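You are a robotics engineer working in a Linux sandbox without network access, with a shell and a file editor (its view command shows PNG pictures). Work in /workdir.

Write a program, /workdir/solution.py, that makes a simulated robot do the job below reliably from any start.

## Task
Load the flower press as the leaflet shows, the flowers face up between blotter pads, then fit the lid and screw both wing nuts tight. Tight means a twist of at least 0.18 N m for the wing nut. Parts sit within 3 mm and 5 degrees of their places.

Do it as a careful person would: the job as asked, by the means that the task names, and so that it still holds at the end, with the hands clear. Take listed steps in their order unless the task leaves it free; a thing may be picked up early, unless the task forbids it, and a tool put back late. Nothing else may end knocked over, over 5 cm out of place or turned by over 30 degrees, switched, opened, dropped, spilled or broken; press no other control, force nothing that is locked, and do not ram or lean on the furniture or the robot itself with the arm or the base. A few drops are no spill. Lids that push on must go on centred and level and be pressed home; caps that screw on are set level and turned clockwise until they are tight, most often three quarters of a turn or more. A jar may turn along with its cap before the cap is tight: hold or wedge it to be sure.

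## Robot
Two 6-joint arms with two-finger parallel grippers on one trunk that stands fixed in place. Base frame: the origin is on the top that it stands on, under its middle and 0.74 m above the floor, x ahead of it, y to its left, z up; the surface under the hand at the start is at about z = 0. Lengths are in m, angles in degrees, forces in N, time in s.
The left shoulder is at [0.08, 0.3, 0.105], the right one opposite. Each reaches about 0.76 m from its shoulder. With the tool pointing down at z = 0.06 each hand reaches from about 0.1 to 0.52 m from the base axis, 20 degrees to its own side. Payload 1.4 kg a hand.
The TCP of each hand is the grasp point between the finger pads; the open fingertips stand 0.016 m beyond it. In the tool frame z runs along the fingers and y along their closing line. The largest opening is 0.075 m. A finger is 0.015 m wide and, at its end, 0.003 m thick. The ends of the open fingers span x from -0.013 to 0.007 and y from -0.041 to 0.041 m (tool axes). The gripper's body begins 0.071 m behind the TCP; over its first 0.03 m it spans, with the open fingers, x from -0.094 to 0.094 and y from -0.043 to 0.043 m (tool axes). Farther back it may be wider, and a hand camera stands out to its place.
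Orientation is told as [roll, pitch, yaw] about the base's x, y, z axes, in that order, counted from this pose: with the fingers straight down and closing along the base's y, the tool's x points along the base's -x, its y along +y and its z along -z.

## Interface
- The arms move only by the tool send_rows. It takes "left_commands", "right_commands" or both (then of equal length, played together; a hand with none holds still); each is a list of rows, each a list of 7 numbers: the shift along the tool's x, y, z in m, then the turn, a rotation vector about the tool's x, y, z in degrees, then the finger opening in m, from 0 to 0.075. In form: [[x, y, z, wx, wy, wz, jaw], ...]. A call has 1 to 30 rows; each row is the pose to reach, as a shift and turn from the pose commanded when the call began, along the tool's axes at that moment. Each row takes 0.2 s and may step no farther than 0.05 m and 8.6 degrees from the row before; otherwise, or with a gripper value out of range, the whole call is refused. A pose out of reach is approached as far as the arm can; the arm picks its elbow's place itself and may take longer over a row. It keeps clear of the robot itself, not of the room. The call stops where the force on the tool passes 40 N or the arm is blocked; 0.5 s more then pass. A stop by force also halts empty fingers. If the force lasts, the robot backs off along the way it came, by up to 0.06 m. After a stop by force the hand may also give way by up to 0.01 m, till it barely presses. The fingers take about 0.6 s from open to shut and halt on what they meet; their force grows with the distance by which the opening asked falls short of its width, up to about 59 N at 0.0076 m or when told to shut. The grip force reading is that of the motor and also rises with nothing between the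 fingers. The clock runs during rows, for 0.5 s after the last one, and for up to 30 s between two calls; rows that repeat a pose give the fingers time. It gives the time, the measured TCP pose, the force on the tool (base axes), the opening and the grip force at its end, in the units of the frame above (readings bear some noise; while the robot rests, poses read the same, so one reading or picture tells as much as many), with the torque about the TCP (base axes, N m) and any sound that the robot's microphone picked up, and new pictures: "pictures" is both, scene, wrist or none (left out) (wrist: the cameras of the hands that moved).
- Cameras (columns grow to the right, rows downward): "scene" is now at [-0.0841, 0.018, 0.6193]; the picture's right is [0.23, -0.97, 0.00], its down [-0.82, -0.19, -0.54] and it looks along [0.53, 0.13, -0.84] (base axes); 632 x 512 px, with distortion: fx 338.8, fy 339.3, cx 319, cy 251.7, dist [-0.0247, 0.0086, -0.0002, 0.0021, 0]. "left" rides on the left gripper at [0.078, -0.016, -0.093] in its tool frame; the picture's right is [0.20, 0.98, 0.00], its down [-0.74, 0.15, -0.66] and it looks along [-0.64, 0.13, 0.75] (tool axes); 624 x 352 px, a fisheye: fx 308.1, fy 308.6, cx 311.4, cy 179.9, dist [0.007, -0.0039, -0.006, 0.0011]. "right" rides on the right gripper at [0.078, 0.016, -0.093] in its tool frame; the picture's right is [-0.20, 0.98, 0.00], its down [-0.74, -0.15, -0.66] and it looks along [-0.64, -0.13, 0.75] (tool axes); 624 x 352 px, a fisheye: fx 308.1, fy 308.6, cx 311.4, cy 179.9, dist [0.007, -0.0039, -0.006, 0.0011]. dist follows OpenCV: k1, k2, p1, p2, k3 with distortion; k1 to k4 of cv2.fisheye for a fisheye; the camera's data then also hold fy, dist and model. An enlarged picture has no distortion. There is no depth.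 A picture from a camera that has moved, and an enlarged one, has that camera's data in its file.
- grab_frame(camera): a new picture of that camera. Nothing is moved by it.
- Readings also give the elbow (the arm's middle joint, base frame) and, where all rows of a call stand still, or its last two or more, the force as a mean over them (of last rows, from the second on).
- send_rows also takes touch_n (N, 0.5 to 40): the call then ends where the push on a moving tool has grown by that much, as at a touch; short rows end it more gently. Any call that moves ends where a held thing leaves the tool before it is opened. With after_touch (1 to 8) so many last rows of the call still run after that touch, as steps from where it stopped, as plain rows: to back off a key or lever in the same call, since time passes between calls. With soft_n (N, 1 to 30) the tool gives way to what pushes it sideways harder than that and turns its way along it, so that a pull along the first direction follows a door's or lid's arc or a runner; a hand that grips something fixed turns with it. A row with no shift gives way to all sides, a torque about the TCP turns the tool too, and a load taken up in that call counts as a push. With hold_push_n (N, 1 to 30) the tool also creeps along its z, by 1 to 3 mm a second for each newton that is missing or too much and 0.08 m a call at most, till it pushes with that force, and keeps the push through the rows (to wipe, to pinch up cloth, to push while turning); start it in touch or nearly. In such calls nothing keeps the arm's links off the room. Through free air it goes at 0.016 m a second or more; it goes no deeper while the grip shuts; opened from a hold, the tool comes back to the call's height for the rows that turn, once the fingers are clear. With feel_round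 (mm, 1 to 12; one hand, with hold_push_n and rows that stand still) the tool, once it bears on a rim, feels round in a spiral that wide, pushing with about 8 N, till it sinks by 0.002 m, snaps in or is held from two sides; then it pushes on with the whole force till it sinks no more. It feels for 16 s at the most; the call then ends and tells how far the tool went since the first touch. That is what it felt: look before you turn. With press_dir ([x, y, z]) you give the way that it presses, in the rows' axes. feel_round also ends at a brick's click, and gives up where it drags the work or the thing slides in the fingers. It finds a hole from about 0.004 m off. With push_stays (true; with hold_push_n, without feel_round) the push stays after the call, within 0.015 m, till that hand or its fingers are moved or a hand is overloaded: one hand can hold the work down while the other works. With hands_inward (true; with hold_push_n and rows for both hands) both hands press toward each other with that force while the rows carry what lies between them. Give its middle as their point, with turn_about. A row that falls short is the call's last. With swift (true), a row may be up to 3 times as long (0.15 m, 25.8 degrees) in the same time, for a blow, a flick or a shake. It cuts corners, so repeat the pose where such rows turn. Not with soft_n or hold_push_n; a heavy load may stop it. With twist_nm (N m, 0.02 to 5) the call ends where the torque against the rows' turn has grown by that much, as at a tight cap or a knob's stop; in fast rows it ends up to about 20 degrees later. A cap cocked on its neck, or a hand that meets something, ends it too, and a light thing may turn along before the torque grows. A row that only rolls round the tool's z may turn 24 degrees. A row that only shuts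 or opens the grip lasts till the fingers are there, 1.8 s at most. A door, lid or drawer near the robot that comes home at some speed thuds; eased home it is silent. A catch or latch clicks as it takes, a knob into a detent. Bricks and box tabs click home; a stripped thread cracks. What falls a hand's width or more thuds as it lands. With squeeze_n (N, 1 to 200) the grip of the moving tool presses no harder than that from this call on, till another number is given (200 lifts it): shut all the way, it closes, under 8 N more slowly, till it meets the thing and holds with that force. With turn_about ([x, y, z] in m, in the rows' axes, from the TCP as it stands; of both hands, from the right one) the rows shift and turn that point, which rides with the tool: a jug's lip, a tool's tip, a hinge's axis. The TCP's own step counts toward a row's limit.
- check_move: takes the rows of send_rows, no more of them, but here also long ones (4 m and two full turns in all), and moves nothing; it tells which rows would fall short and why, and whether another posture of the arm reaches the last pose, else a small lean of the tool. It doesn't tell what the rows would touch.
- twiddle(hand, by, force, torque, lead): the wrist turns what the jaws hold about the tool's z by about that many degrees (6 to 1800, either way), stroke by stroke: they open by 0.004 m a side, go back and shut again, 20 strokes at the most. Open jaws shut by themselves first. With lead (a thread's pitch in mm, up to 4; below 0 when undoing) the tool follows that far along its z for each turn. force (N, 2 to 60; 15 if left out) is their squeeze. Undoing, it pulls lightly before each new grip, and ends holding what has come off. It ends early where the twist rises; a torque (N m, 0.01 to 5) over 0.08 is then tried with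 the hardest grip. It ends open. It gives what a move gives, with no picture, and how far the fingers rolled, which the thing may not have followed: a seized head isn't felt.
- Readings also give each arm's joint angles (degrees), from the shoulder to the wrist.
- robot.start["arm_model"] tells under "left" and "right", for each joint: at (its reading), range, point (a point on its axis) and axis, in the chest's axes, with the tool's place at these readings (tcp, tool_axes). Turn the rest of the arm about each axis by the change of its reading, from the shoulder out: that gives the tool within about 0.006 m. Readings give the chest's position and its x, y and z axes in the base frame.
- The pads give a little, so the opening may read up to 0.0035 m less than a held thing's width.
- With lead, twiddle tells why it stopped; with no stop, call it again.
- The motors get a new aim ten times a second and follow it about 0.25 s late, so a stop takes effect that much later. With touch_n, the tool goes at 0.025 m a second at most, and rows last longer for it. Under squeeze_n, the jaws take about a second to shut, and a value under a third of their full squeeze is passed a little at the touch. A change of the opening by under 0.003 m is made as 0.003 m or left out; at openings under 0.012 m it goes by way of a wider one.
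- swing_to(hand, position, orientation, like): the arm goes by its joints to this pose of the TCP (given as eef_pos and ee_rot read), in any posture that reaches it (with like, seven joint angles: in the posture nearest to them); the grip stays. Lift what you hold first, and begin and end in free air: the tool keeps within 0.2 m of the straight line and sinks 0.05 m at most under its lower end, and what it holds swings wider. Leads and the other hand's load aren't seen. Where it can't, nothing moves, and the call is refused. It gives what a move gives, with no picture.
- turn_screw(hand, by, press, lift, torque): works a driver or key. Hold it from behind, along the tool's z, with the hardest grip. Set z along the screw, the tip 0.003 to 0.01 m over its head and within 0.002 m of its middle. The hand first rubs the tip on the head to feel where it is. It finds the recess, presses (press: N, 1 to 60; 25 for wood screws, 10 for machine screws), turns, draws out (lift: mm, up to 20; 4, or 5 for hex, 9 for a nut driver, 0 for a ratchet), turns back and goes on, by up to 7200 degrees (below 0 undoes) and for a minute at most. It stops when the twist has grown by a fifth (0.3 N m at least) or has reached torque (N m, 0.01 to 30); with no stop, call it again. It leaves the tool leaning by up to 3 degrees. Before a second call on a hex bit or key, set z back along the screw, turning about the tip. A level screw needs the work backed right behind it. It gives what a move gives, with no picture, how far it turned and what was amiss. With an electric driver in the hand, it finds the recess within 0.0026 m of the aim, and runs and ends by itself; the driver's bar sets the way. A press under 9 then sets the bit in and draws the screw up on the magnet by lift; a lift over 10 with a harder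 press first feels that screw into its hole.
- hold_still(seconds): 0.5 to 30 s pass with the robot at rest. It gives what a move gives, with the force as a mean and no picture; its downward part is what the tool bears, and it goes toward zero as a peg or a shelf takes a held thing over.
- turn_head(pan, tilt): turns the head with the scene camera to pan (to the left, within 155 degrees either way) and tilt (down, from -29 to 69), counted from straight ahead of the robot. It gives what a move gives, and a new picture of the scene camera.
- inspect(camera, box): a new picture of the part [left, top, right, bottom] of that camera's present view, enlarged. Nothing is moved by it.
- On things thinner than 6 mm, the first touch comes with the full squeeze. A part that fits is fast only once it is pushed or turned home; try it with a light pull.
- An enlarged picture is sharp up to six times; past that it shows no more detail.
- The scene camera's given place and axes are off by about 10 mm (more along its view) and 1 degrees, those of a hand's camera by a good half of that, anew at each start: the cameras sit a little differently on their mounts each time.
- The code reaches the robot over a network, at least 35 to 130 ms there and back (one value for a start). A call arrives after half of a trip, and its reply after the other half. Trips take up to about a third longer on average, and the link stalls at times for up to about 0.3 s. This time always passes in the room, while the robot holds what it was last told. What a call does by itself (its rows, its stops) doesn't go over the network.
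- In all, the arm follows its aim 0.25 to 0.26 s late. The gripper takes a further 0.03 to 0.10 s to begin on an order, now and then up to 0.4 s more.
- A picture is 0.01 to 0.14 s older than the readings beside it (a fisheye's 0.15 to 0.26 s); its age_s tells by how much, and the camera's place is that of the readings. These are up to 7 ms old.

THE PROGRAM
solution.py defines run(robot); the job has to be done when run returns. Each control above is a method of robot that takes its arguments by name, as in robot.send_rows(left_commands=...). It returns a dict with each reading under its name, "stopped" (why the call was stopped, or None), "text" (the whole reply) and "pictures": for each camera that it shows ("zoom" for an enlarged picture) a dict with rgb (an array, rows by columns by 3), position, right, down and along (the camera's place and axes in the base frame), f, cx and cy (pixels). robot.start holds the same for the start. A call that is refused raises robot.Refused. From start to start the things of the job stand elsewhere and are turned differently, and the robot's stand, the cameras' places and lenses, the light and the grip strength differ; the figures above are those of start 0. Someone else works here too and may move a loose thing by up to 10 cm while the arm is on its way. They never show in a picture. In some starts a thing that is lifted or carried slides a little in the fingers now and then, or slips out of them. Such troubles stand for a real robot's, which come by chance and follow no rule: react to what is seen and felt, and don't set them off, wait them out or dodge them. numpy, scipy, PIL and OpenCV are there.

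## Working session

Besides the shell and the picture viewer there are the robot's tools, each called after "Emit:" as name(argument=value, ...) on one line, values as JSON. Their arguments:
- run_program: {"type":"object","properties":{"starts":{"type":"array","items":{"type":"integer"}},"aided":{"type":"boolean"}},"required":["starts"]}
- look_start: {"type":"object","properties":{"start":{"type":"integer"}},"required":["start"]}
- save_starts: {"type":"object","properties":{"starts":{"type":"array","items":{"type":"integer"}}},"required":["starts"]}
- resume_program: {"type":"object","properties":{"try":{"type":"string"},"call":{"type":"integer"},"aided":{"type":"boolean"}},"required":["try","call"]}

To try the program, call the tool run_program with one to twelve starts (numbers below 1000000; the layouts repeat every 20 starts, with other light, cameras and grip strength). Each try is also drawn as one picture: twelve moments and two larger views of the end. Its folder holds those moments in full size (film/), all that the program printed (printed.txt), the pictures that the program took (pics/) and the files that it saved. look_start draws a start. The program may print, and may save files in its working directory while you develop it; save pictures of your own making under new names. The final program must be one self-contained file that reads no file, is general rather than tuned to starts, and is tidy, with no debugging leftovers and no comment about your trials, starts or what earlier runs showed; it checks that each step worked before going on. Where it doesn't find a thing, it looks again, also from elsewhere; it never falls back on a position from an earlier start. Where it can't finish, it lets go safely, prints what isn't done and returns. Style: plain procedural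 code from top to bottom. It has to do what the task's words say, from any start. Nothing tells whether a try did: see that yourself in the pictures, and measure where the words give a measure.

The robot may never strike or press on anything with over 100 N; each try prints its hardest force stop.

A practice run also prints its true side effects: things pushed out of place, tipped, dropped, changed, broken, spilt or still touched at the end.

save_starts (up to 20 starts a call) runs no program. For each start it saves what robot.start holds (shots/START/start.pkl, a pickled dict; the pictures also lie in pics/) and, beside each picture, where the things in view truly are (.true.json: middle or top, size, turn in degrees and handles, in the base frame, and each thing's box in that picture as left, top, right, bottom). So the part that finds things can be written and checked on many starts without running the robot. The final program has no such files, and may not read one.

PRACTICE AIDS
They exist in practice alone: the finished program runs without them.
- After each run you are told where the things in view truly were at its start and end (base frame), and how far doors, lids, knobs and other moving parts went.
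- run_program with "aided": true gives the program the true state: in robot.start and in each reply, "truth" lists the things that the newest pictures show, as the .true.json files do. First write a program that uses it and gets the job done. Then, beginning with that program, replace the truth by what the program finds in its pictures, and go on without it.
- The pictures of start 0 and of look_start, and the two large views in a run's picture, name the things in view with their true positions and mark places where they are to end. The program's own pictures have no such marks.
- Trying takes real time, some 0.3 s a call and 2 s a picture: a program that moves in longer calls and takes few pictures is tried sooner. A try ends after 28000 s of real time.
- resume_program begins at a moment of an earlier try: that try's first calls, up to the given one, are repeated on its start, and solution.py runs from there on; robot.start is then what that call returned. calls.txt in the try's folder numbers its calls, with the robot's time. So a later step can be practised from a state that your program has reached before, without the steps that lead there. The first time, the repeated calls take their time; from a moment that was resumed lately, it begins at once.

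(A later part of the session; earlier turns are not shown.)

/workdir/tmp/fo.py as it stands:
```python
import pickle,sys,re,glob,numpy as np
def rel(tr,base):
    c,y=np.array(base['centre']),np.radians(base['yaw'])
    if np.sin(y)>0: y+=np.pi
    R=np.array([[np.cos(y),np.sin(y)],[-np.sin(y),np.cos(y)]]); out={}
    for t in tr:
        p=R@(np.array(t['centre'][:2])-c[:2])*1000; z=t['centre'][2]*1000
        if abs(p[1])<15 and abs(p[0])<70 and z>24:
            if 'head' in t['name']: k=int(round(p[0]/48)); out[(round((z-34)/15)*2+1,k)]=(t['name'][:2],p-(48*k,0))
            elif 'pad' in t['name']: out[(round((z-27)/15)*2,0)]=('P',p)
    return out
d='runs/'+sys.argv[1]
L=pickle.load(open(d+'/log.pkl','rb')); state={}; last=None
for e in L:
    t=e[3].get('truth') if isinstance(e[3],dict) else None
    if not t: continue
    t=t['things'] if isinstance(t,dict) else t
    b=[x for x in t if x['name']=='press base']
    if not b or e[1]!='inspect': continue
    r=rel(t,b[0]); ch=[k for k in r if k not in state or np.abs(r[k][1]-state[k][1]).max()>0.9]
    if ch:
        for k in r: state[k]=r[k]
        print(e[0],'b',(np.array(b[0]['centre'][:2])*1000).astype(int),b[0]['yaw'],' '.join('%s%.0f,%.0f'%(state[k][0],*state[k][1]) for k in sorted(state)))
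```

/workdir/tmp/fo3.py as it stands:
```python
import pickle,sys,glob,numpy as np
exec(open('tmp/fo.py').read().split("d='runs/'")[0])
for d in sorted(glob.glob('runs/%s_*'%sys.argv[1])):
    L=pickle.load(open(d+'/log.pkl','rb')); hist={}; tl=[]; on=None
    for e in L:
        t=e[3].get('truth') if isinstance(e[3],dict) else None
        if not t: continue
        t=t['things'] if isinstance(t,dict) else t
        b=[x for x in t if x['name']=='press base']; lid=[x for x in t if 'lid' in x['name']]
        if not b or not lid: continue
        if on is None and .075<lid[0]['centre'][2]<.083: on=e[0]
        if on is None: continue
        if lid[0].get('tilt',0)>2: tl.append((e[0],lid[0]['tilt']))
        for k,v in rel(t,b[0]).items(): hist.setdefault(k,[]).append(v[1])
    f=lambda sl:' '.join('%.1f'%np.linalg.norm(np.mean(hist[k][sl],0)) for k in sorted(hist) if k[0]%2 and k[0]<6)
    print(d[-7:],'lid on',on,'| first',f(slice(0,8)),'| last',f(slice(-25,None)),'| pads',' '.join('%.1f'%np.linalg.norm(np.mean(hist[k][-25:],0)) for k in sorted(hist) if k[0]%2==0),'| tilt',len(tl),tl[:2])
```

Emit:
run_program(starts=[72,73,74,75,76,77,78,79,80,81,82,83], aided=true)

```text
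start 72: the program ran to its end; ended at 2077 s after 846 calls; force stops 0; side effects: none; picture: runs/049_start72/film.png
truly, at the start (base frame, m): press base middle [0.327, 0.12, 0.052], turned -90.0 degrees; blotter pad middle [0.191, 0.36, 0.019], turned -90.0 degrees; yellow chrysanthemum head middle [0.246, -0.176, 0.013], turned 6.0 degrees; yellow chrysanthemum head middle [0.261, -0.044, 0.013], turned 20.0 degrees; yellow chrysanthemum head middle [0.136, -0.001, 0.008], turned 104.0 degrees; blotter pad middle [0.275, 0.36, 0.019], turned -90.0 degrees; purple aster head middle [0.393, -0.211, 0.013], turned -81.0 degrees; purple aster head middle [0.323, -0.026, 0.013], turned -176.0 degrees; purple aster head middle [0.227, -0.237, 0.01], turned 100.0 degrees; blotter pad middle [0.359, 0.36, 0.019], turned -90.0 degrees; pink daisy head middle [0.439, -0.115, 0.013], turned 133.0 degrees; pink daisy head middle [0.213, -0.115, 0.013], turned -40.0 degrees; pink daisy head middle [0.444, -0.034, 0.013], turned -130.0 degrees; blotter pad middle [0.443, 0.36, 0.019], turned -90.0 degrees; press lid middle [0.439, 0.12, 0.014], turned -90.0 degrees; wing nut middle [0.217, 0.17, 0.017], turned -110.0 degrees
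truly, at the end (base frame, m): press base middle [0.331, 0.121, 0.052], turned -96.0 degrees; blotter pad middle [0.333, 0.121, 0.071], turned 84.0 degrees; yellow chrysanthemum head middle [0.336, 0.168, 0.034], turned -17.0 degrees; blotter pad middle [0.333, 0.12, 0.056], turned -96.0 degrees; purple aster head middle [0.336, 0.168, 0.049], turned 125.0 degrees; blotter pad middle [0.332, 0.121, 0.042], turned -96.0 degrees; pink daisy head middle [0.332, 0.12, 0.064], turned 64.0 degrees; pink daisy head middle [0.327, 0.072, 0.064], turned -81.0 degrees; blotter pad middle [0.331, 0.12, 0.027], turned -96.0 degrees; press lid middle [0.332, 0.121, 0.08], turned -96.0 degrees; wing nut middle [0.322, 0.038, 0.095], turned 39.0 degrees; wing nut middle [0.34, 0.203, 0.095], turned 8.0 degrees; yellow t-shirt middle [0.279, -0.373, 0.032], its own corners (two of the hem, then the upper outer ends) [[0.275, -0.294, 0.001], [0.283, -0.366, 0.001], [0.181, -0.422, 0.001], [0.356, -0.318, 0.001]], the middle of its top edge [0.257, -0.457, 0.005], 20% lying open; press board middle [0.317, 0.12, 0.008], turned -90.0 degrees
The press is loaded and both wing nuts are tight.

start 73: the program ran to its end; ended at 1986 s after 797 calls; force stops 0; side effects: none; picture: runs/049_start73/film.png
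truly, at the start (base frame, m): press base middle [0.327, 0.12, 0.052], turned -90.0 degrees; blotter pad middle [0.191, 0.36, 0.019], turned -90.0 degrees; yellow chrysanthemum head middle [0.213, -0.008, 0.013], turned -34.0 degrees; yellow chrysanthemum head middle [0.35, -0.204, 0.013], turned -107.0 degrees; yellow chrysanthemum head middle [0.274, -0.211, 0.013], turned 12.0 degrees; blotter pad middle [0.275, 0.36, 0.019], turned -90.0 degrees; purple aster head middle [0.237, -0.113, 0.013], turned -39.0 degrees; purple aster head middle [0.317, -0.045, 0.013], turned 8.0 degrees; purple aster head middle [0.489, -0.123, 0.01], turned -172.0 degrees; blotter pad middle [0.359, 0.36, 0.019], turned -90.0 degrees; pink daisy head middle [0.21, -0.234, 0.011], turned -92.0 degrees; pink daisy head middle [0.339, -0.132, 0.013], turned -120.0 degrees; pink daisy head middle [0.404, -0.028, 0.013], turned -74.0 degrees; blotter pad middle [0.443, 0.36, 0.019], turned -90.0 degrees; press lid middle [0.439, 0.12, 0.014], turned -90.0 degrees; wing nut middle [0.217, 0.17, 0.017], turned -110.0 degrees
truly, at the end (base frame, m): press base middle [0.319, 0.123, 0.052], turned -91.0 degrees; blotter pad middle [0.319, 0.122, 0.071], turned 90.0 degrees; yellow chrysanthemum head middle [0.321, 0.172, 0.034], turned -65.0 degrees; blotter pad middle [0.318, 0.122, 0.056], turned -91.0 degrees; purple aster head middle [0.321, 0.171, 0.049], turned -96.0 degrees; purple aster head middle [0.32, 0.123, 0.049], turned -79.0 degrees; blotter pad middle [0.32, 0.122, 0.042], turned -91.0 degrees; pink daisy head middle [0.319, 0.169, 0.064], turned -144.0 degrees; blotter pad middle [0.319, 0.124, 0.027], turned -91.0 degrees; press lid middle [0.319, 0.122, 0.08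], turned -90.0 degrees; wing nut middle [0.318, 0.04, 0.095], turned -118.0 degrees; wing nut middle [0.321, 0.206, 0.095], turned -29.0 degrees; yellow t-shirt middle [0.279, -0.373, 0.032], its own corners (two of the hem, then the upper outer ends) [[0.275, -0.294, 0.001], [0.283, -0.366, 0.001], [0.181, -0.422, 0.001], [0.356, -0.318, 0.001]], the middle of its top edge [0.257, -0.457, 0.005], 20% lying open; press board middle [0.317, 0.12, 0.008], turned -90.0 degrees
The press is loaded and both wing nuts are tight.

start 74: the program ran to its end; ended at 1916 s after 771 calls; force stops 0; side effects: none; picture: runs/049_start74/film.png
truly, at the start (base frame, m): press base middle [0.327, 0.12, 0.052], turned -90.0 degrees; blotter pad middle [0.191, 0.36, 0.019], turned -90.0 degrees; yellow chrysanthemum head middle [0.232, -0.041, 0.013], turned -180.0 degrees; yellow chrysanthemum head middle [0.344, -0.216, 0.013], turned 115.0 degrees; yellow chrysanthemum head middle [0.473, -0.147, 0.013], turned 6.0 degrees; blotter pad middle [0.275, 0.36, 0.019], turned -90.0 degrees; purple aster head middle [0.217, -0.092, 0.013], turned -1.0 degrees; purple aster head middle [0.309, -0.026, 0.013], turned 169.0 degrees; purple aster head middle [0.47, -0.229, 0.013], turned 130.0 degrees; blotter pad middle [0.359, 0.36, 0.019], turned -90.0 degrees; pink daisy head middle [0.216, -0.174, 0.013], turned 96.0 degrees; pink daisy head middle [0.394, -0.139, 0.013], turned 25.0 degrees; pink daisy head middle [0.43, -0.043, 0.013], turned 22.0 degrees; blotter pad middle [0.443, 0.36, 0.019], turned -90.0 degrees; press lid middle [0.439, 0.12, 0.014], turned -90.0 degrees; wing nut middle [0.217, 0.17, 0.017], turned -110.0 degrees
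truly, at the end (base frame, m): press base middle [0.325, 0.123, 0.052], turned -98.0 degrees; blotter pad middle [0.324, 0.123, 0.071], turned 82.0 degrees; yellow chrysanthemum head middle [0.325, 0.123, 0.034], turned 67.0 degrees; blotter pad middle [0.324, 0.123, 0.056], turned -98.0 degrees; purple aster head middle [0.331, 0.171, 0.049], turned 124.0 degrees; blotter pad middle [0.324, 0.123, 0.042], turned -99.0 degrees; pink daisy head middle [0.323, 0.123, 0.064], turned 20.0 degrees; pink daisy head middle [0.317, 0.075, 0.064], turned -66.0 degrees; blotter pad middle [0.325, 0.123, 0.027], turned -98.0 degrees; press lid middle [0.323, 0.122, 0.08], turned -98.0 degrees; wing nut middle [0.313, 0.041, 0.095], turned 24.0 degrees; wing nut middle [0.337, 0.205, 0.095], turned 47.0 degrees; yellow t-shirt middle [0.279, -0.373, 0.032], its own corners (two of the hem, then the upper outer ends) [[0.275, -0.294, 0.001], [0.283, -0.366, 0.001], [0.181, -0.422, 0.001], [0.356, -0.318, 0.001]], the middle of its top edge [0.257, -0.457, 0.005], 20% lying open; press board middle [0.317, 0.12, 0.008], turned -90.0 degrees
The press is loaded and both wing nuts are tight.

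start 75: the program ran to its end; ended at 1885 s after 726 calls; force stops 0; side effects: none; picture: runs/049_start75/film.png
truly, at the start (base frame, m): press base middle [0.327, 0.12, 0.052], turned -90.0 degrees; blotter pad middle [0.191, 0.36, 0.019], turned -90.0 degrees; yellow chrysanthemum head middle [0.171, -0.012, 0.013], turned -117.0 degrees; yellow chrysanthemum head middle [0.372, -0.198, 0.013], turned -67.0 degrees; yellow chrysanthemum head middle [0.407, -0.121, 0.013], turned -86.0 degrees; blotter pad middle [0.275, 0.36, 0.019], turned -90.0 degrees; purple aster head middle [0.237, -0.113, 0.013], turned -39.0 degrees; purple aster head middle [0.318, -0.098, 0.013], turned 44.0 degrees; purple aster head middle [0.464, -0.235, 0.011], turned 26.0 degrees; blotter pad middle [0.359, 0.36, 0.019], turned -90.0 degrees; pink daisy head middle [0.207, -0.184, 0.013], turned 26.0 degrees; pink daisy head middle [0.492, -0.157, 0.009], turned 26.0 degrees; pink daisy head middle [0.402, -0.049, 0.013], turned -164.0 degrees; blotter pad middle [0.443, 0.36, 0.019], turned -90.0 degrees; press lid middle [0.439, 0.12, 0.014], turned -90.0 degrees; wing nut middle [0.202, 0.179, 0.017], turned -12.0 degrees
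truly, at the end (base frame, m): press base middle [0.334, 0.125, 0.052], turned -94.0 degrees; blotter pad middle [0.333, 0.125, 0.071], turned 86.0 degrees; yellow chrysanthemum head middle [0.33, 0.077, 0.034], turned -81.0 degrees; blotter pad middle [0.334, 0.125, 0.056], turned -94.0 degrees; purple aster head middle [0.33, 0.077, 0.049], turned 117.0 degrees; blotter pad middle [0.334, 0.124, 0.042], turned -94.0 degrees; pink daisy head middle [0.333, 0.124, 0.064], turned 55.0 degrees; pink daisy head middle [0.336, 0.172, 0.064], turned -164.0 degrees; blotter pad middle [0.334, 0.125, 0.027], turned -94.0 degrees; press lid middle [0.332, 0.124, 0.08], turned -94.0 degrees; wing nut middle [0.328, 0.042, 0.095], turned 27.0 degrees; wing nut middle [0.34, 0.208, 0.095], turned -171.0 degrees; yellow t-shirt middle [0.279, -0.373, 0.032], its own corners (two of the hem, then the upper outer ends) [[0.275, -0.294, 0.001], [0.283, -0.366, 0.001], [0.181, -0.422, 0.001], [0.356, -0.318, 0.001]], the middle of its top edge [0.257, -0.457, 0.005], 20% lying open; press board middle [0.317, 0.12, 0.008], turned -90.0 degrees
The press is loaded and both wing nuts are tight.

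start 76: the program ran to its end; ended at 1936 s after 773 calls; force stops 0; side effects: none; picture: runs/049_start76/film.png
truly, at the start (base frame, m): press base middle [0.377, 0.22, 0.052], turned -90.0 degrees; blotter pad middle [0.241, 0.46, 0.019], turned -90.0 degrees; yellow chrysanthemum head middle [0.293, 0.005, 0.013], turned 41.0 degrees; yellow chrysanthemum head middle [0.354, -0.1, 0.013], turned -13.0 degrees; yellow chrysanthemum head middle [0.524, -0.121, 0.013], turned 0.0 degrees; blotter pad middle [0.325, 0.46, 0.019], turned -90.0 degrees; purple aster head middle [0.52, -0.058, 0.013], turned 119.0 degrees; purple aster head middle [0.367, 0.055, 0.013], turned 8.0 degrees; purple aster head middle [0.434, -0.081, 0.013], turned -87.0 degrees; blotter pad middle [0.409, 0.46, 0.019], turned -90.0 degrees; pink daisy head middle [0.28, -0.06, 0.013], turned -157.0 degrees; pink daisy head middle [0.262, -0.14, 0.009], turned 143.0 degrees; pink daisy head middle [0.459, 0.04, 0.013], turned -114.0 degrees; blotter pad middle [0.493, 0.46, 0.019], turned -90.0 degrees; press lid middle [0.489, 0.22, 0.014], turned -90.0 degrees; wing nut middle [0.284, 0.288, 0.017], turned 118.0 degrees
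truly, at the end (base frame, m): press base middle [0.374, 0.221, 0.052], turned -94.0 degrees; blotter pad middle [0.375, 0.22, 0.071], turned 87.0 degrees; blotter pad middle [0.374, 0.22, 0.057], turned -94.0 degrees; purple aster head middle [0.376, 0.219, 0.049], turned 88.0 degrees; purple aster head middle [0.378, 0.267, 0.049], turned -46.0 degrees; blotter pad middle [0.375, 0.219, 0.042], turned -94.0 degrees; pink daisy head middle [0.372, 0.171, 0.064], turned -86.0 degrees; blotter pad middle [0.375, 0.221, 0.027], turned -94.0 degrees; press lid middle [0.374, 0.22, 0.08], turned -93.0 degrees; wing nut middle [0.38, 0.303, 0.095], turned 66.0 degrees; wing nut middle [0.369, 0.138, 0.095], turned 3.0 degrees; yellow t-shirt middle [0.329, -0.273, 0.032], its own corners (two of the hem, then the upper outer ends) [[0.325, -0.194, 0.001], [0.333, -0.266, 0.001], [0.231, -0.322, 0.001], [0.406, -0.218, 0.001]], the middle of its top edge [0.307, -0.357, 0.005], 20% lying open; press board middle [0.367, 0.22, 0.008], turned -90.0 degrees
The press is loaded and both wing nuts are tight.

start 77: the program ran to its end; ended at 1802 s after 706 calls; force stops 0; side effects: none; picture: runs/049_start77/film.png
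truly, at the start (base frame, m): press base middle [0.327, 0.12, 0.052], turned -90.0 degrees; blotter pad middle [0.191, 0.36, 0.019], turned -90.0 degrees; yellow chrysanthemum head middle [0.232, -0.041, 0.013], turned -180.0 degrees; yellow chrysanthemum head middle [0.327, -0.189, 0.013], turned -133.0 degrees; yellow chrysanthemum head middle [0.464, -0.129, 0.013], turned -159.0 degrees; blotter pad middle [0.275, 0.36, 0.019], turned -90.0 degrees; purple aster head middle [0.174, -0.016, 0.013], turned 99.0 degrees; purple aster head middle [0.339, -0.044, 0.013], turned -123.0 degrees; purple aster head middle [0.463, -0.224, 0.013], turned 21.0 degrees; blotter pad middle [0.359, 0.36, 0.019], turned -90.0 degrees; pink daisy head middle [0.205, -0.156, 0.013], turned 123.0 degrees; pink daisy head middle [0.322, -0.117, 0.013], turned 149.0 degrees; pink daisy head middle [0.452, -0.032, 0.013], turned -67.0 degrees; blotter pad middle [0.443, 0.36, 0.019], turned -90.0 degrees; press lid middle [0.426, 0.118, 0.014], turned -91.0 degrees; wing nut middle [0.217, 0.17, 0.017], turned -110.0 degrees
truly, at the end (base frame, m): press base middle [0.324, 0.124, 0.052], turned -94.0 degrees; blotter pad middle [0.325, 0.122, 0.071], turned 86.0 degrees; yellow chrysanthemum head middle [0.327, 0.171, 0.034], turned 151.0 degrees; yellow chrysanthemum head middle [0.324, 0.122, 0.034], turned 137.0 degrees; blotter pad middle [0.325, 0.122, 0.057], turned -93.0 degrees; purple aster head middle [0.321, 0.074, 0.049], turned 165.0 degrees; blotter pad middle [0.325, 0.122, 0.042], turned -94.0 degrees; pink daisy head middle [0.324, 0.121, 0.064], turned -162.0 degrees; blotter pad middle [0.324, 0.123, 0.027], turned -94.0 degrees; press lid middle [0.324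, 0.122, 0.08], turned -94.0 degrees; wing nut middle [0.318, 0.041, 0.095], turned 35.0 degrees; wing nut middle [0.329, 0.206, 0.095], turned 51.0 degrees; yellow t-shirt middle [0.28, -0.372, 0.029], its own corners (two of the hem, then the upper outer ends) [[0.274, -0.294, 0.001], [0.283, -0.366, 0.001], [0.181, -0.422, 0.001], [0.356, -0.318, 0.001]], the middle of its top edge [0.257, -0.457, 0.005], 20% lying open; press board middle [0.317, 0.12, 0.008], turned -90.0 degrees
The press is loaded and both wing nuts are tight.

start 78: the program ran to its end; ended at 1902 s after 776 calls; force stops 0; side effects: none; picture: runs/049_start78/film.png
truly, at the start (base frame, m): press base middle [0.377, 0.12, 0.052], turned -90.0 degrees; blotter pad middle [0.241, 0.36, 0.019], turned -90.0 degrees; yellow chrysanthemum head middle [0.404, -0.111, 0.013], turned 1.0 degrees; yellow chrysanthemum head middle [0.53, -0.13, 0.013], turned -9.0 degrees; yellow chrysanthemum head middle [0.457, -0.121, 0.013], turned -86.0 degrees; blotter pad middle [0.325, 0.36, 0.019], turned -90.0 degrees; purple aster head middle [0.322, -0.121, 0.013], turned -10.0 degrees; purple aster head middle [0.367, -0.045, 0.013], turned 8.0 degrees; purple aster head middle [0.456, -0.208, 0.013], turned -159.0 degrees; blotter pad middle [0.409, 0.36, 0.019], turned -90.0 degrees; pink daisy head middle [0.383, -0.234, 0.011], turned 10.0 degrees; pink daisy head middle [0.222, -0.004, 0.013], turned 138.0 degrees; pink daisy head middle [0.492, -0.068, 0.013], turned 180.0 degrees; blotter pad middle [0.493, 0.36, 0.019], turned -90.0 degrees; press lid middle [0.489, 0.12, 0.014], turned -90.0 degrees; wing nut middle [0.267, 0.17, 0.017], turned -110.0 degrees
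truly, at the end (base frame, m): press base middle [0.375, 0.122, 0.052], turned -93.0 degrees; blotter pad middle [0.373, 0.123, 0.071], turned -93.0 degrees; yellow chrysanthemum head middle [0.377, 0.169, 0.034], turned -14.0 degrees; yellow chrysanthemum head middle [0.374, 0.122, 0.034], turned -10.0 degrees; yellow chrysanthemum head middle [0.371, 0.074, 0.034], turned -165.0 degrees; blotter pad middle [0.374, 0.121, 0.056], turned -93.0 degrees; purple aster head middle [0.376, 0.169, 0.049], turned 58.0 degrees; blotter pad middle [0.374, 0.121, 0.042], turned -94.0 degrees; pink daisy head middle [0.372, 0.074, 0.064], turned 60.0 degrees; blotter pad middle [0.375, 0.122, 0.027], turned -93.0 degrees; press lid middle [0.374, 0.121, 0.08], turned 87.0 degrees; wing nut middle [0.37, 0.039, 0.095], turned -9.0 degrees; wing nut middle [0.379, 0.205, 0.095], turned -18.0 degrees; yellow t-shirt middle [0.329, -0.373, 0.032], its own corners (two of the hem, then the upper outer ends) [[0.325, -0.294, 0.001], [0.333, -0.366, 0.001], [0.231, -0.422, 0.001], [0.406, -0.318, 0.001]], the middle of its top edge [0.307, -0.457, 0.005], 20% lying open
The press is loaded and both wing nuts are tight.

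start 79: the program ran to its end; ended at 1901 s after 761 calls; force stops 0; side effects: none; picture: runs/049_start79/film.png
truly, at the start (base frame, m): press base middle [0.327, 0.12, 0.052], turned -90.0 degrees; blotter pad middle [0.191, 0.36, 0.019], turned -90.0 degrees; yellow chrysanthemum head middle [0.183, -0.016, 0.013], turned 121.0 degrees; yellow chrysanthemum head middle [0.227, -0.244, 0.008], turned -173.0 degrees; yellow chrysanthemum head middle [0.402, -0.179, 0.013], turned 6.0 degrees; blotter pad middle [0.275, 0.36, 0.019], turned -90.0 degrees; purple aster head middle [0.332, -0.182, 0.013], turned 137.0 degrees; purple aster head middle [0.343, -0.071, 0.013], turned 84.0 degrees; purple aster head middle [0.486, -0.166, 0.011], turned -132.0 degrees; blotter pad middle [0.359, 0.36, 0.019], turned -90.0 degrees; pink daisy head middle [0.226, -0.143, 0.013], turned 162.0 degrees; pink daisy head middle [0.248, -0.021, 0.013], turned -3.0 degrees; pink daisy head middle [0.42, -0.027, 0.013], turned 62.0 degrees; blotter pad middle [0.443, 0.36, 0.019], turned -90.0 degrees; press lid middle [0.439, 0.12, 0.014], turned -90.0 degrees; wing nut middle [0.217, 0.17, 0.017], turned -110.0 degrees
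truly, at the end (base frame, m): press base middle [0.325, 0.122, 0.052], turned -94.0 degrees; blotter pad middle [0.326, 0.122, 0.071], turned 86.0 degrees; blotter pad middle [0.325, 0.123, 0.056], turned -95.0 degrees; purple aster head middle [0.329, 0.169, 0.049], turned 142.0 degrees; blotter pad middle [0.325, 0.121, 0.042], turned -95.0 degrees; pink daisy head middle [0.329, 0.171, 0.064], turned -39.0 degrees; pink daisy head middle [0.324, 0.123, 0.064], turned 171.0 degrees; blotter pad middle [0.324, 0.123, 0.027], turned -94.0 degrees; press lid middle [0.326, 0.122, 0.08], turned -95.0 degrees; wing nut middle [0.319, 0.04, 0.095], turned -145.0 degrees; wing nut middle [0.331, 0.205, 0.095], turned 12.0 degrees; yellow t-shirt middle [0.279, -0.373, 0.032], its own corners (two of the hem, then the upper outer ends) [[0.275, -0.294, 0.001], [0.283, -0.366, 0.001], [0.181, -0.422, 0.001], [0.356, -0.318, 0.001]], the middle of its top edge [0.257, -0.457, 0.005], 20% lying open; press board middle [0.317, 0.12, 0.008], turned -90.0 degrees
The press is loaded and both wing nuts are tight.

start 80: the program ran to its end; ended at 2032 s after 825 calls; force stops 0; side effects: none; picture: runs/049_start80/film.png
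truly, at the start (base frame, m): press base middle [0.327, 0.12, 0.052], turned -90.0 degrees; blotter pad middle [0.191, 0.36, 0.019], turned -90.0 degrees; yellow chrysanthemum head middle [0.218, -0.026, 0.013], turned 138.0 degrees; yellow chrysanthemum head middle [0.493, -0.238, 0.008], turned -89.0 degrees; yellow chrysanthemum head middle [0.149, 0.006, 0.011], turned -134.0 degrees; blotter pad middle [0.275, 0.36, 0.019], turned -90.0 degrees; purple aster head middle [0.377, -0.24, 0.009], turned 158.0 degrees; purple aster head middle [0.335, -0.025, 0.013], turned -74.0 degrees; purple aster head middle [0.478, -0.151, 0.013], turned -167.0 degrees; blotter pad middle [0.359, 0.36, 0.019], turned -90.0 degrees; pink daisy head middle [0.385, -0.174, 0.013], turned -83.0 degrees; pink daisy head middle [0.322, -0.117, 0.013], turned 149.0 degrees; pink daisy head middle [0.418, -0.074, 0.013], turned 89.0 degrees; blotter pad middle [0.443, 0.36, 0.019], turned -90.0 degrees; press lid middle [0.439, 0.12, 0.014], turned -90.0 degrees; wing nut middle [0.219, 0.153, 0.017], turned -133.0 degrees
truly, at the end (base frame, m): press base middle [0.314, 0.122, 0.052], turned -90.0 degrees; blotter pad middle [0.314, 0.121, 0.071], turned 90.0 degrees; yellow chrysanthemum head middle [0.313, 0.168, 0.034], turned 101.0 degrees; blotter pad middle [0.314, 0.122, 0.056], turned -90.0 degrees; purple aster head middle [0.314, 0.167, 0.049], turned -20.0 degrees; purple aster head middle [0.314, 0.074, 0.049], turned -83.0 degrees; blotter pad middle [0.314, 0.121, 0.042], turned -90.0 degrees; pink daisy head middle [0.314, 0.073, 0.064], turned 92.0 degrees; blotter pad middle [0.314, 0.123, 0.027], turned -89.0 degrees; press lid middle [0.313, 0.12, 0.08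], turned -90.0 degrees; wing nut middle [0.314, 0.039, 0.095], turned 169.0 degrees; wing nut middle [0.314, 0.205, 0.095], turned 14.0 degrees; yellow t-shirt middle [0.28, -0.373, 0.031], its own corners (two of the hem, then the upper outer ends) [[0.275, -0.294, 0.001], [0.283, -0.366, 0.001], [0.181, -0.422, 0.001], [0.356, -0.318, 0.001]], the middle of its top edge [0.257, -0.457, 0.005], 20% lying open; press board middle [0.317, 0.12, 0.008], turned -90.0 degrees
The press is loaded and both wing nuts are tight.

start 81: the program ran to its end; ended at 2049 s after 847 calls; force stops 0; side effects: none; picture: runs/049_start81/film.png
truly, at the start (base frame, m): press base middle [0.327, 0.12, 0.052], turned -90.0 degrees; blotter pad middle [0.191, 0.36, 0.019], turned -90.0 degrees; yellow chrysanthemum head middle [0.171, -0.018, 0.013], turned 105.0 degrees; yellow chrysanthemum head middle [0.351, -0.228, 0.013], turned -131.0 degrees; yellow chrysanthemum head middle [0.461, -0.218, 0.013], turned -117.0 degrees; blotter pad middle [0.275, 0.36, 0.019], turned -90.0 degrees; purple aster head middle [0.237, -0.085, 0.013], turned 79.0 degrees; purple aster head middle [0.317, -0.045, 0.013], turned 8.0 degrees; purple aster head middle [0.489, -0.131, 0.01], turned 128.0 degrees; blotter pad middle [0.359, 0.36, 0.019], turned -90.0 degrees; pink daisy head middle [0.245, -0.239, 0.009], turned -63.0 degrees; pink daisy head middle [0.42, -0.13, 0.013], turned -77.0 degrees; pink daisy head middle [0.444, -0.057, 0.013], turned -151.0 degrees; blotter pad middle [0.443, 0.36, 0.019], turned -90.0 degrees; press lid middle [0.439, 0.12, 0.014], turned -90.0 degrees; wing nut middle [0.217, 0.17, 0.017], turned -110.0 degrees
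truly, at the end (base frame, m): press base middle [0.33, 0.126, 0.052], turned -96.0 degrees; blotter pad middle [0.329, 0.127, 0.071], turned 85.0 degrees; blotter pad middle [0.329, 0.126, 0.056], turned -96.0 degrees; purple aster head middle [0.325, 0.08, 0.049], turned -37.0 degrees; purple aster head middle [0.329, 0.126, 0.049], turned 167.0 degrees; blotter pad middle [0.33, 0.125, 0.042], turned -96.0 degrees; pink daisy head middle [0.324, 0.088, 0.064], turned -65.0 degrees; pink daisy head middle [0.333, 0.174, 0.064], turned 134.0 degrees; blotter pad middle [0.329, 0.125, 0.027], turned -96.0 degrees; press lid middle [0.33, 0.126, 0.08], turned -95.0 degrees; wing nut middle [0.322, 0.044, 0.095], turned -151.0 degrees; wing nut middle [0.338, 0.209, 0.095], turned -38.0 degrees; yellow t-shirt middle [0.28, -0.373, 0.031], its own corners (two of the hem, then the upper outer ends) [[0.275, -0.294, 0.001], [0.283, -0.366, 0.001], [0.181, -0.422, 0.001], [0.356, -0.318, 0.001]], the middle of its top edge [0.257, -0.457, 0.005], 20% lying open; press board middle [0.317, 0.12, 0.008], turned -90.0 degrees
The press is loaded and both wing nuts are tight.

start 82: the program ran to its end; ended at 1803 s after 721 calls; force stops 0; side effects: none; picture: runs/049_start82/film.png
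truly, at the start (base frame, m): press base middle [0.327, 0.17, 0.052], turned -90.0 degrees; blotter pad middle [0.191, 0.41, 0.019], turned -90.0 degrees; yellow chrysanthemum head middle [0.225, 0.047, 0.013], turned -100.0 degrees; yellow chrysanthemum head middle [0.356, -0.056, 0.013], turned 83.0 degrees; yellow chrysanthemum head middle [0.48, -0.184, 0.011], turned -98.0 degrees; blotter pad middle [0.275, 0.41, 0.019], turned -90.0 degrees; purple aster head middle [0.237, -0.063, 0.013], turned -39.0 degrees; purple aster head middle [0.317, 0.005, 0.013], turned 8.0 degrees; purple aster head middle [0.478, -0.1, 0.013], turned -78.0 degrees; blotter pad middle [0.359, 0.41, 0.019], turned -90.0 degrees; pink daisy head middle [0.242, -0.135, 0.013], turned 102.0 degrees; pink daisy head middle [0.411, -0.093, 0.013], turned -173.0 degrees; pink daisy head middle [0.448, -0.013, 0.013], turned 7.0 degrees; blotter pad middle [0.443, 0.41, 0.019], turned -90.0 degrees; press lid middle [0.439, 0.17, 0.014], turned -90.0 degrees; wing nut middle [0.217, 0.238, 0.017], turned -114.0 degrees
truly, at the end (base frame, m): press base middle [0.317, 0.178, 0.052], turned -93.0 degrees; blotter pad middle [0.315, 0.178, 0.071], turned -93.0 degrees; yellow chrysanthemum head middle [0.318, 0.227, 0.034], turned -139.0 degrees; yellow chrysanthemum head middle [0.314, 0.13, 0.034], turned 149.0 degrees; blotter pad middle [0.317, 0.177, 0.056], turned -92.0 degrees; purple aster head middle [0.318, 0.225, 0.049], turned -38.0 degrees; purple aster head middle [0.317, 0.178, 0.049], turned -2.0 degrees; blotter pad middle [0.317, 0.178, 0.042], turned -93.0 degrees; pink daisy head middle [0.316, 0.177, 0.064], turned 178.0 degrees; pink daisy head middle [0.315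, 0.13, 0.064], turned -104.0 degrees; blotter pad middle [0.316, 0.179, 0.027], turned -93.0 degrees; press lid middle [0.317, 0.178, 0.08], turned -92.0 degrees; wing nut middle [0.313, 0.095, 0.095], turned -141.0 degrees; wing nut middle [0.32, 0.261, 0.095], turned -154.0 degrees; yellow t-shirt middle [0.279, -0.323, 0.032], its own corners (two of the hem, then the upper outer ends) [[0.275, -0.244, 0.001], [0.283, -0.316, 0.001], [0.181, -0.372, 0.001], [0.356, -0.268, 0.001]], the middle of its top edge [0.257, -0.407, 0.005], 20% lying open; press board middle [0.317, 0.17, 0.008], turned -90.0 degrees
The press is loaded and both wing nuts are tight.

start 83: the program ran to its end; ended at 1854 s after 741 calls; force stops 0; side effects: none; picture: runs/049_start83/film.png
truly, at the start (base frame, m): press base middle [0.327, 0.12, 0.052], turned -90.0 degrees; blotter pad middle [0.191, 0.36, 0.019], turned -90.0 degrees; yellow chrysanthemum head middle [0.257, -0.043, 0.013], turned 159.0 degrees; yellow chrysanthemum head middle [0.319, -0.234, 0.011], turned 140.0 degrees; yellow chrysanthemum head middle [0.447, -0.123, 0.013], turned 46.0 degrees; blotter pad middle [0.275, 0.36, 0.019], turned -90.0 degrees; purple aster head middle [0.237, -0.113, 0.013], turned -39.0 degrees; purple aster head middle [0.317, -0.045, 0.013], turned 8.0 degrees; purple aster head middle [0.412, -0.193, 0.013], turned 55.0 degrees; blotter pad middle [0.359, 0.36, 0.019], turned -90.0 degrees; pink daisy head middle [0.229, -0.184, 0.013], turned -146.0 degrees; pink daisy head middle [0.322, -0.117, 0.013], turned 149.0 degrees; pink daisy head middle [0.402, -0.049, 0.013], turned -164.0 degrees; blotter pad middle [0.443, 0.36, 0.019], turned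 -90.0 degrees; press lid middle [0.439, 0.12, 0.014], turned -90.0 degrees; wing nut middle [0.217, 0.17, 0.017], turned -110.0 degrees
truly, at the end (base frame, m): press base middle [0.334, 0.122, 0.052], turned -96.0 degrees; blotter pad middle [0.333, 0.122, 0.071], turned 84.0 degrees; yellow chrysanthemum head middle [0.34, 0.17, 0.034], turned 130.0 degrees; yellow chrysanthemum head middle [0.335, 0.121, 0.034], turned 132.0 degrees; blotter pad middle [0.334, 0.122, 0.056], turned -95.0 degrees; purple aster head middle [0.339, 0.171, 0.049], turned -89.0 degrees; blotter pad middle [0.333, 0.123, 0.042], turned -96.0 degrees; pink daisy head middle [0.339, 0.169, 0.064], turned -179.0 degrees; blotter pad middle [0.335, 0.122, 0.027], turned -96.0 degrees; press lid middle [0.334, 0.123, 0.08], turned -96.0 degrees; wing nut middle [0.326, 0.04, 0.095], turned 28.0 degrees; wing nut middle [0.343, 0.205, 0.095], turned -127.0 degrees; yellow t-shirt middle [0.279, -0.373, 0.032], its own corners (two of the hem, then the upper outer ends) [[0.275, -0.294, 0.001], [0.283, -0.366, 0.001], [0.181, -0.422, 0.001], [0.356, -0.318, 0.001]], the middle of its top edge [0.257, -0.457, 0.005], 20% lying open; press board middle [0.317, 0.12, 0.008], turned -90.0 degrees
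The press is loaded and both wing nuts are tight.
```

```bash
cd /workdir; python3 tmp/fo3.py 049 | cut -c1-220; grep -c MISHAP runs/049_*/dbg.txt; grep "MISHAP" runs/049_*/dbg.txt | cut -c10-150; sed -n '/CHECKPOINT pad36/,/CHECKPOINT lid/p' runs/049_start81/dbg.txt | grep -v "glide\|width 0.03\|low way" | tail -48 | cut -c1-150
```

```text
start72 lid on 486 | first 1.0 1.0 1.0 0.0 1.0 1.4 1.0 1.0 1.0 | last 0.7 1.0 1.6 0.7 2.0 0.3 1.4 1.4 1.6 | pads 1.0 1.1 2.2 2.0 | tilt 0 []
start73 lid on 443 | first 0.8 0.0 0.2 1.0 1.0 1.5 2.3 1.0 0.2 | last 1.5 1.0 1.1 0.7 1.0 0.6 2.0 1.7 0.7 | pads 1.0 1.1 1.7 1.1 | tilt 0 []
start74 lid on 392 | first 1.0 1.4 1.0 1.0 1.0 0.0 1.0 1.0 1.0 | last 0.7 0.7 1.9 0.9 1.6 1.2 1.9 2.0 1.9 | pads 0.5 1.0 1.5 1.1 | tilt 0 []
start75 lid on 378 | first 0.0 1.0 0.0 0.0 0.0 1.4 1.0 0.0 1.0 | last 0.4 1.4 0.9 0.9 1.1 0.7 1.6 1.5 2.0 | pads 0.0 1.0 0.0 1.0 | tilt 0 []
start76 lid on 411 | first 1.0 1.0 1.0 1.4 1.4 1.4 1.0 0.0 0.9 | last 1.9 1.0 1.2 2.0 2.5 1.5 2.0 1.0 2.1 | pads 0.3 2.2 1.0 1.4 | tilt 0 []
start77 lid on 382 | first 1.0 1.0 1.0 1.4 1.4 1.0 0.0 1.0 1.0 | last 0.4 1.5 1.6 3.1 2.7 1.6 3.4 2.5 1.0 | pads 0.5 1.8 1.8 1.8 | tilt 0 []
start78 lid on 390 | first 2.0 1.0 1.4 2.0 0.0 1.0 2.0 1.0 1.0 | last 0.9 0.3 0.8 1.3 0.6 1.3 1.8 1.3 0.2 | pads 0.0 1.0 1.0 1.7 | tilt 0 []
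start79 lid on 380 | first 1.0 1.4 1.0 1.0 0.0 1.0 1.0 1.0 1.0 | last 1.2 1.6 1.1 1.4 1.0 0.9 0.9 1.1 0.0 | pads 1.1 1.5 0.5 1.1 | tilt 0 []
start80 lid on 472 | first 1.4 1.0 1.4 1.0 1.0 0.0 1.0 1.4 0.0 | last 2.2 1.0 1.8 2.3 1.9 0.5 1.0 2.2 0.9 | pads 1.0 0.9 0.1 0.7 | tilt 0 []
start81 lid on 463 | first 1.0 1.0 1.4 1.0 1.0 1.4 0.1 1.0 1.0 | last 2.0 1.5 2.0 2.9 1.0 1.7 2.0 1.0 9.8 | pads 1.4 1.0 1.0 1.4 | tilt 0 []
start82 lid on 381 | first 0.2 1.0 1.3 1.0 1.0 1.2 1.8 1.0 1.2 | last 1.2 1.1 0.8 1.1 0.4 0.5 0.6 1.1 0.5 | pads 1.1 0.4 1.1 1.6 | tilt 0 []
start83 lid on 397 | first 1.0 2.2 1.0 0.0 1.4 1.4 1.4 1.4 2.2 | last 0.5 1.1 1.6 1.4 1.9 0.6 0.9 1.6 0.5 | pads 0.6 1.9 0.5 1.6 | tilt 0 []
runs/049_start72/dbg.txt:2
runs/049_start73/dbg.txt:1
runs/049_start74/dbg.txt:0
runs/049_start75/dbg.txt:0
runs/049_start76/dbg.txt:2
runs/049_start77/dbg.txt:3
runs/049_start78/dbg.txt:0
runs/049_start79/dbg.txt:1
runs/049_start80/dbg.txt:2
runs/049_start81/dbg.txt:1
runs/049_start82/dbg.txt:0
runs/049_start83/dbg.txt:1
start72/dbg.txt:[74 243s] MISHAP the flower has slipped
start72/dbg.txt:[378 1126s] MISHAP stopped in row 15 (right hand): the held thing left the tool; the commanded pose is now the measured one
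start73/dbg.txt:[231 639s] MISHAP the flower is no longer where it was
start76/dbg.txt:[74 263s] MISHAP the flower is no longer where it was
start76/dbg.txt:[427 1196s] MISHAP the bolt is not where it was
start77/dbg.txt:[126 429s] MISHAP the flower is no longer where it was
start77/dbg.txt:[239 744s] MISHAP the flower has slipped
start77/dbg.txt:[253 773s] MISHAP the flower has slipped
start79/dbg.txt:[224 630s] MISHAP the flower has slipped
start80/dbg.txt:[165 491s] MISHAP the flower is no longer where it was
start80/dbg.txt:[422 1220s] MISHAP stopped in row 27 (left hand): the held thing left the tool; the commanded pose is now the measured one
start81/dbg.txt:[241 648s] MISHAP the flower has slipped
start83/dbg.txt:[65 231s] MISHAP the flower is no longer where it was
[378 1003s]   laid 0.96 0.84 False True [-47.   -0.8] tilt 4
[378 1004s]   laid 0.95 0.92 False True [47.76 -0.4 ] tilt 4
[379 1007s] flower pink [ 0.238 -0.238  0.013] 0.95 right [1.8, 0.8] 4
[383 1021s] see pink 0.97 0.80 False True [ 1.85 -0.39  0.29] [ 239.85 -238.39    8.79] tilt 20
[385 1028s] see pink 0.98 0.88 False True [ 1.65 -1.05 -4.91] [ 241.5  -239.44    3.88] tilt 19
[399 1574s] unload at [ 0.1919 -0.0026  0.008 ] cost 1.1 of 10
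[402 1613s] in hand 0.98 0.92 False True [0.16 0.18 0.12 0.14 0.77 0.  ]
[406 1621s] flower pink [ 0.1919 -0.0026  0.0125] 1.00 left [0.0, 0.8] 4
[411 1634s] see pink 0.97 0.88 False True [-4.06 -2.13  0.92] [187.83  -4.75   8.92] tilt 3
[413 1639s] !! call 413 send_rows stopped in row 2 (left hand): the held thing left the tool; the commanded pose is now the measured one
[416 1647s] in hand 0.98 0.57 False True [ 0.28 -0.01 -0.03  1.06 -1.28  0.  ]
[421 1659s] press 0.97 60 [ 0.65  0.78  0.39 -0.02  0.11  0.07]
[421 1659s] pad 1.00 94 [-0.13 -0.1  -0.24 -0.14  0.31 -0.08]
[421 1659s]   laid 0.96 0.84 False True [-46.97  -0.78] tilt 4
[421 1659s]   laid 0.95 0.84 False True [48.05 -0.65] tilt 2
[421 1659s]   laid 0.96 0.96 False True [ 1.54 -0.79] tilt 4
[421 1660s] flower pink [0.3221 0.1182 0.0639] 1.00 left [0.0] 4
[423 1665s] see pink 0.97 0.88 False True [-0.03 -0.08 -0.03] [322.05 118.12  59.42] tilt 3
[425 1670s] !! call 425 send_rows stopped in row 2 (left hand): the held thing left the tool; the commanded pose is now the measured one
[428 1676s] in hand 0.98 0.50 False True [ 0.09 -1.7   0.5  -7.56  0.15 -0.  ]
[433 1688s] press 0.97 60 [-0.41 -0.37  0.41 -0.01  0.1   0.01]
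[433 1688s] pad 0.99 93 [-0.09 -0.1  -0.2  -0.11  0.34 -0.1 ]
[433 1688s]   laid 0.97 0.87 False True [-47.02  -0.62] tilt 4
[433 1688s]   laid 0.94 0.84 False True [48.1  -0.57] tilt 3
[433 1688s]   laid 0.96 0.98 False True [0.19 0.31] tilt 4
[433 1688s] CHECKPOINT pink_433
[433 1688s] grip cost 0.3 [ 0.05 -0.    8.5 ] tilt 0 yaw 90
[436 1696s] take pad 0.97 149 [-0.55 -0.09  0.76  0.21 -0.35 -0.12]
[436 1696s] grip cost 0.3 [ 0.08 -0.06  8.5 ] tilt 0 yaw 90
[438 1702s] width 0.0553 23.6
[441 1719s] held pad 0.89 134 1 [-0.15  0.1   0.67  0.14 -0.1  -0.05]
[445 1731s] first [ 1.01 -0.96  1.99 -0.47  0.29  0.1 ]
[446 1732s] held pad 0.87 131 1 [-0.01  0.01 -0.02 -0.3   0.   -0.02]
[447 1738s] down [ 1.46 -1.61  0.31 -0.08  0.39  0.12]
[451 1745s] press 1.00 58 [-0.37 -0.05  0.25  0.01  0.01 -0.24]
[451 1745s] on top pad 0.99 176 [-1.18  0.81 -0.17 -0.05  0.26 -0.06]
[451 1745s] CHECKPOINT pad51
[451 1745s] grip cost 0.0 [0.  0.  6.5] tilt 0 yaw -90
[453 1749s] take lid 1.00 176 [-0.12  0.85  0.62  0.3   0.1   0.07]
[453 1749s] grip cost 0.0 [0.03 0.01 6.5 ] tilt 0 yaw -90
[455 1756s] width 0.0573 51.7
[457 1763s] held lid 0.99 165 1 [ 0.2   0.28 -0.24 -0.12 -0.05  0.06]
[461 1775s] first [-1.1   0.55 -1.36 -0.48  1.03  0.04]
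[462 1776s] held lid 0.97 162 1 [-0.05  0.07  0.1   0.06  0.11  0.  ]
[463 1780s] down [-0.52 -0.19 -0.73 -0.82  0.61  0.02]
[467 1787s] press 1.00 58 [ 0.05  0.04  0.49 -0.02  0.01  0.02]
[467 1787s] on top lid 0.94 132 [ 0.63  0.3   0.63  0.1  -0.07 -0.01]
[467 1787s] CHECKPOINT lid63
```

```bash
cd /workdir; cat tmp/fo6.py; python3 tmp/fo6.py 049_start81 430 560 | cut -c1-200 | head -50
```

```text
import pickle,sys,glob,numpy as np
exec(open('tmp/fo.py').read().split("d='runs/'")[0])
d='runs/'+sys.argv[1]; a,b_=int(sys.argv[2]),int(sys.argv[3])
L=pickle.load(open(d+'/log.pkl','rb')); last=None
for e in L:
    if not a<=e[0]<=b_: continue
    t=e[3].get('truth') if isinstance(e[3],dict) else None
    if not t: continue
    t=t['things'] if isinstance(t,dict) else t
    b=[x for x in t if x['name']=='press base']
    if not b: continue
    r=rel(t,b[0]); lid=[x for x in t if 'lid' in x['name']]; nuts=[x for x in t if 'nut' in x['name']]
    s='b%s %s lid %s %s t%s | '%((np.array(b[0]['centre'][:2])*1000).round().astype(int),b[0]['yaw'],lid and (np.array(lid[0]['centre'])*1000).round().astype(int),lid and lid[0]['yaw'],lid and lid[0].get('tilt'))+' '.join('%s%.0f,%.0f'%(r[k][0][0],*r[k][1]) for k in sorted(r) if k[0]%2)+' | '+' '.join('%d/%d'%(n['centre'][2]*1000,n['yaw']) for n in nuts)
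    if s!=last: print(e[0],e[1][:4],s)
    last=s
430 send b[327 120] -90.0 lid [439 120  14] -90.0 t0 | y1,0 y-0,-1 y1,-0 p1,0 p-0,-1 p0,-0 p1,-1 p0,0 p-1,-1 | 17/-110
447 send b[326 120] -90.0 lid [439 120  14] -90.0 t0 | y-0,1 y-0,-1 y1,1 p1,0 p-1,0 p-1,1 p-0,0 p-1,0 p-1,-0 | 17/-110
456 send b[326 120] -90.0 lid [327 122 116] -90.0 t1 | y-0,1 y-0,-1 y1,1 p1,0 p-1,0 p-1,1 p-0,0 p-1,0 p-1,-0 | 17/-110
458 send b[326 120] -90.0 lid [325 119 103] -90.0 t0 | y-0,1 y-0,-1 y1,1 p1,0 p-1,0 p-1,1 p-0,0 p-1,0 p-1,-0 | 17/-110
459 send b[326 120] -90.0 lid [326 120 104] -90.0 t0 | y-0,1 y-0,-1 y1,1 p1,0 p-1,0 p-1,1 p-0,0 p-1,0 p-1,-0 | 17/-110
460 send b[326 120] -90.0 lid [327 120 104] -90.0 t1 | y-0,1 y-0,-1 y1,1 p1,0 p-1,0 p-1,1 p-0,0 p-1,0 p-1,-0 | 17/-110
461 send b[326 120] -90.0 lid [327 120  94] -90.0 t1 | y-0,1 y-0,-1 y1,1 p1,0 p-1,0 p-1,1 p-0,0 p-1,0 p-1,-0 | 17/-110
463 send b[326 120] -90.0 lid [327 120  81] -90.0 t1 | y-0,1 y-0,-1 y1,1 p1,0 p-1,0 p-1,1 p-0,-1 p-1,0 p-1,-0 | 17/-110
464 send b[326 120] -90.0 lid [327 121  80] -90.0 t0 | y-0,1 y-0,-1 y1,1 p1,0 p-1,0 p-1,1 p-0,0 p-1,0 p-1,-0 | 17/-110
477 send b[326 120] -90.0 lid [327 121  80] -90.0 t0 | y-0,1 y-0,-1 y1,1 p1,0 p-1,0 p-1,1 p-0,0 p-1,0 p-1,-0 | 127/-135
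479 send b[326 120] -90.0 lid [327 121  80] -90.0 t0 | y-0,1 y-0,-1 y1,1 p1,0 p-1,0 p-1,1 p-0,0 p-1,0 p-1,-0 | 109/-135
480 send b[326 120] -90.0 lid [327 121  80] -90.0 t0 | y-0,1 y-0,-1 y1,1 p1,0 p-1,0 p-1,1 p-0,0 p-1,0 p-1,-0 | 107/-135
481 send b[326 120] -90.0 lid [327 121  80] -90.0 t0 | y-0,1 y-0,-1 y1,1 p1,0 p-1,0 p-1,1 p-0,0 p-1,0 p-1,-0 | 105/-135
482 send b[326 120] -90.0 lid [327 121  80] -90.0 t0 | y-0,1 y-0,-1 y1,1 p1,0 p-1,0 p-1,1 p-0,0 p-1,0 p-1,-0 | 121/-135
483 send b[326 120] -90.0 lid [327 121  80] -90.0 t0 | y-0,1 y-0,-1 y1,1 p1,0 p-1,0 p-1,1 p-0,0 p-1,0 p-1,-0 | 107/-135
484 send b[326 120] -90.0 lid [327 121  80] -90.0 t0 | y-0,1 y-0,-1 y1,1 p1,0 p-1,0 p-1,1 p-0,0 p-1,0 p-1,-0 | 107/-134
485 send b[326 120] -90.0 lid [327 121  80] -90.0 t0 | y-0,1 y-0,-1 y1,1 p1,0 p-1,0 p-1,1 p-0,0 p-1,0 p-1,-0 | 106/-134
486 send b[326 120] -90.0 lid [327 121  80] -90.0 t0 | y-0,0 y-0,-1 y0,-0 p1,0 p-1,0 p-1,-0 p-0,-1 p-1,0 p-1,-0 | 101/-134
488 send b[325 120] -91.0 lid [326 120  80] -91.0 t0 | y1,0 y0,-1 y1,1 p1,0 p0,0 p-0,1 p1,-1 p-0,1 p-1,1 | 100/46
494 send b[325 120] -91.0 lid [326 121  80] -91.0 t0 | y1,0 y0,-1 y1,1 p1,0 p0,0 p-1,1 p0,-1 p-1,-0 p-1,1 | 100/45
495 send b[325 120] -91.0 lid [326 120  80] -91.0 t0 | y1,0 y0,-1 y1,1 p1,0 p0,0 p-0,1 p1,-1 p-0,1 p-1,1 | 100/-114
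504 send b[325 120] -91.0 lid [326 121  80] -91.0 t0 | y-0,0 y0,-1 y1,1 p1,0 p-1,-0 p-1,1 p0,-1 p-1,-0 p-1,-0 | 100/-114
505 send b[325 120] -91.0 lid [326 120  80] -90.0 t0 | y1,0 y0,0 y1,2 p1,0 p0,0 p-1,2 p0,-1 p-1,1 p-1,1 | 99/67
512 send b[325 120] -91.0 lid [326 121  80] -91.0 t0 | y1,0 y0,0 y1,2 p1,0 p0,0 p-1,2 p0,-1 p-1,1 p-1,1 | 99/67
513 send b[326 120] -91.0 lid [326 120  80] -90.0 t0 | y1,-1 y0,-1 y1,1 p1,-1 p0,-1 p-0,1 p1,-2 p0,0 p-1,-0 | 99/-55
534 send b[326 121] -91.0 lid [327 121  80] -91.0 t0 | y1,-1 y1,-1 y2,1 p2,-1 p0,-1 p-0,1 p1,-2 p0,0 p0,-0 | 99/-55
536 send b[326 122] -91.0 lid [326 122  80] -91.0 t0 | y1,0 y1,-1 y2,1 p2,-1 p1,-1 p-0,1 p1,-2 p0,0 p0,-0 | 99/-56
537 send b[326 122] -91.0 lid [327 122  80] -91.0 t0 | y1,0 y1,-1 y2,1 p2,-1 p1,-1 p-0,1 p1,-1 p0,0 p0,-0 | 99/-56
543 send b[326 121] -91.0 lid [327 121  80] -91.0 t0 | y1,0 y0,-1 y1,1 p1,0 p0,0 p-0,1 p1,-1 p0,0 p-1,-0 | 99/-56
544 send b[326 121] -91.0 lid [327 121  80] -91.0 t0 | y1,0 y0,-1 y1,1 p1,0 p0,0 p-0,1 p1,-1 p-0,1 p-1,-0 | 99/-56
551 send b[326 121] -91.0 lid [327 121  80] -91.0 t0 | y1,0 y0,-1 y1,1 p1,0 p0,0 p-0,1 p1,-1 p0,0 p-1,-0 | 99/-56
552 send b[327 121] -91.0 lid [327 121  80] -91.0 t0 | y1,0 y0,-1 y1,-0 p1,-1 p0,-1 p0,-0 p1,-1 p0,0 p-1,-1 | 99/-56
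558 send b[326 122] -91.0 lid [327 122  80] -91.0 t0 | y1,1 y1,0 y2,1 p2,0 p0,0 p-0,1 p1,0 p-0,1 p0,-0 | 99/-56
559 send b[326 122] -91.0 lid [327 122  80] -91.0 t0 | y1,1 y1,-1 y2,1 p2,0 p0,0 p-0,1 p1,0 p-0,1 p0,-0 | 99/-56
```

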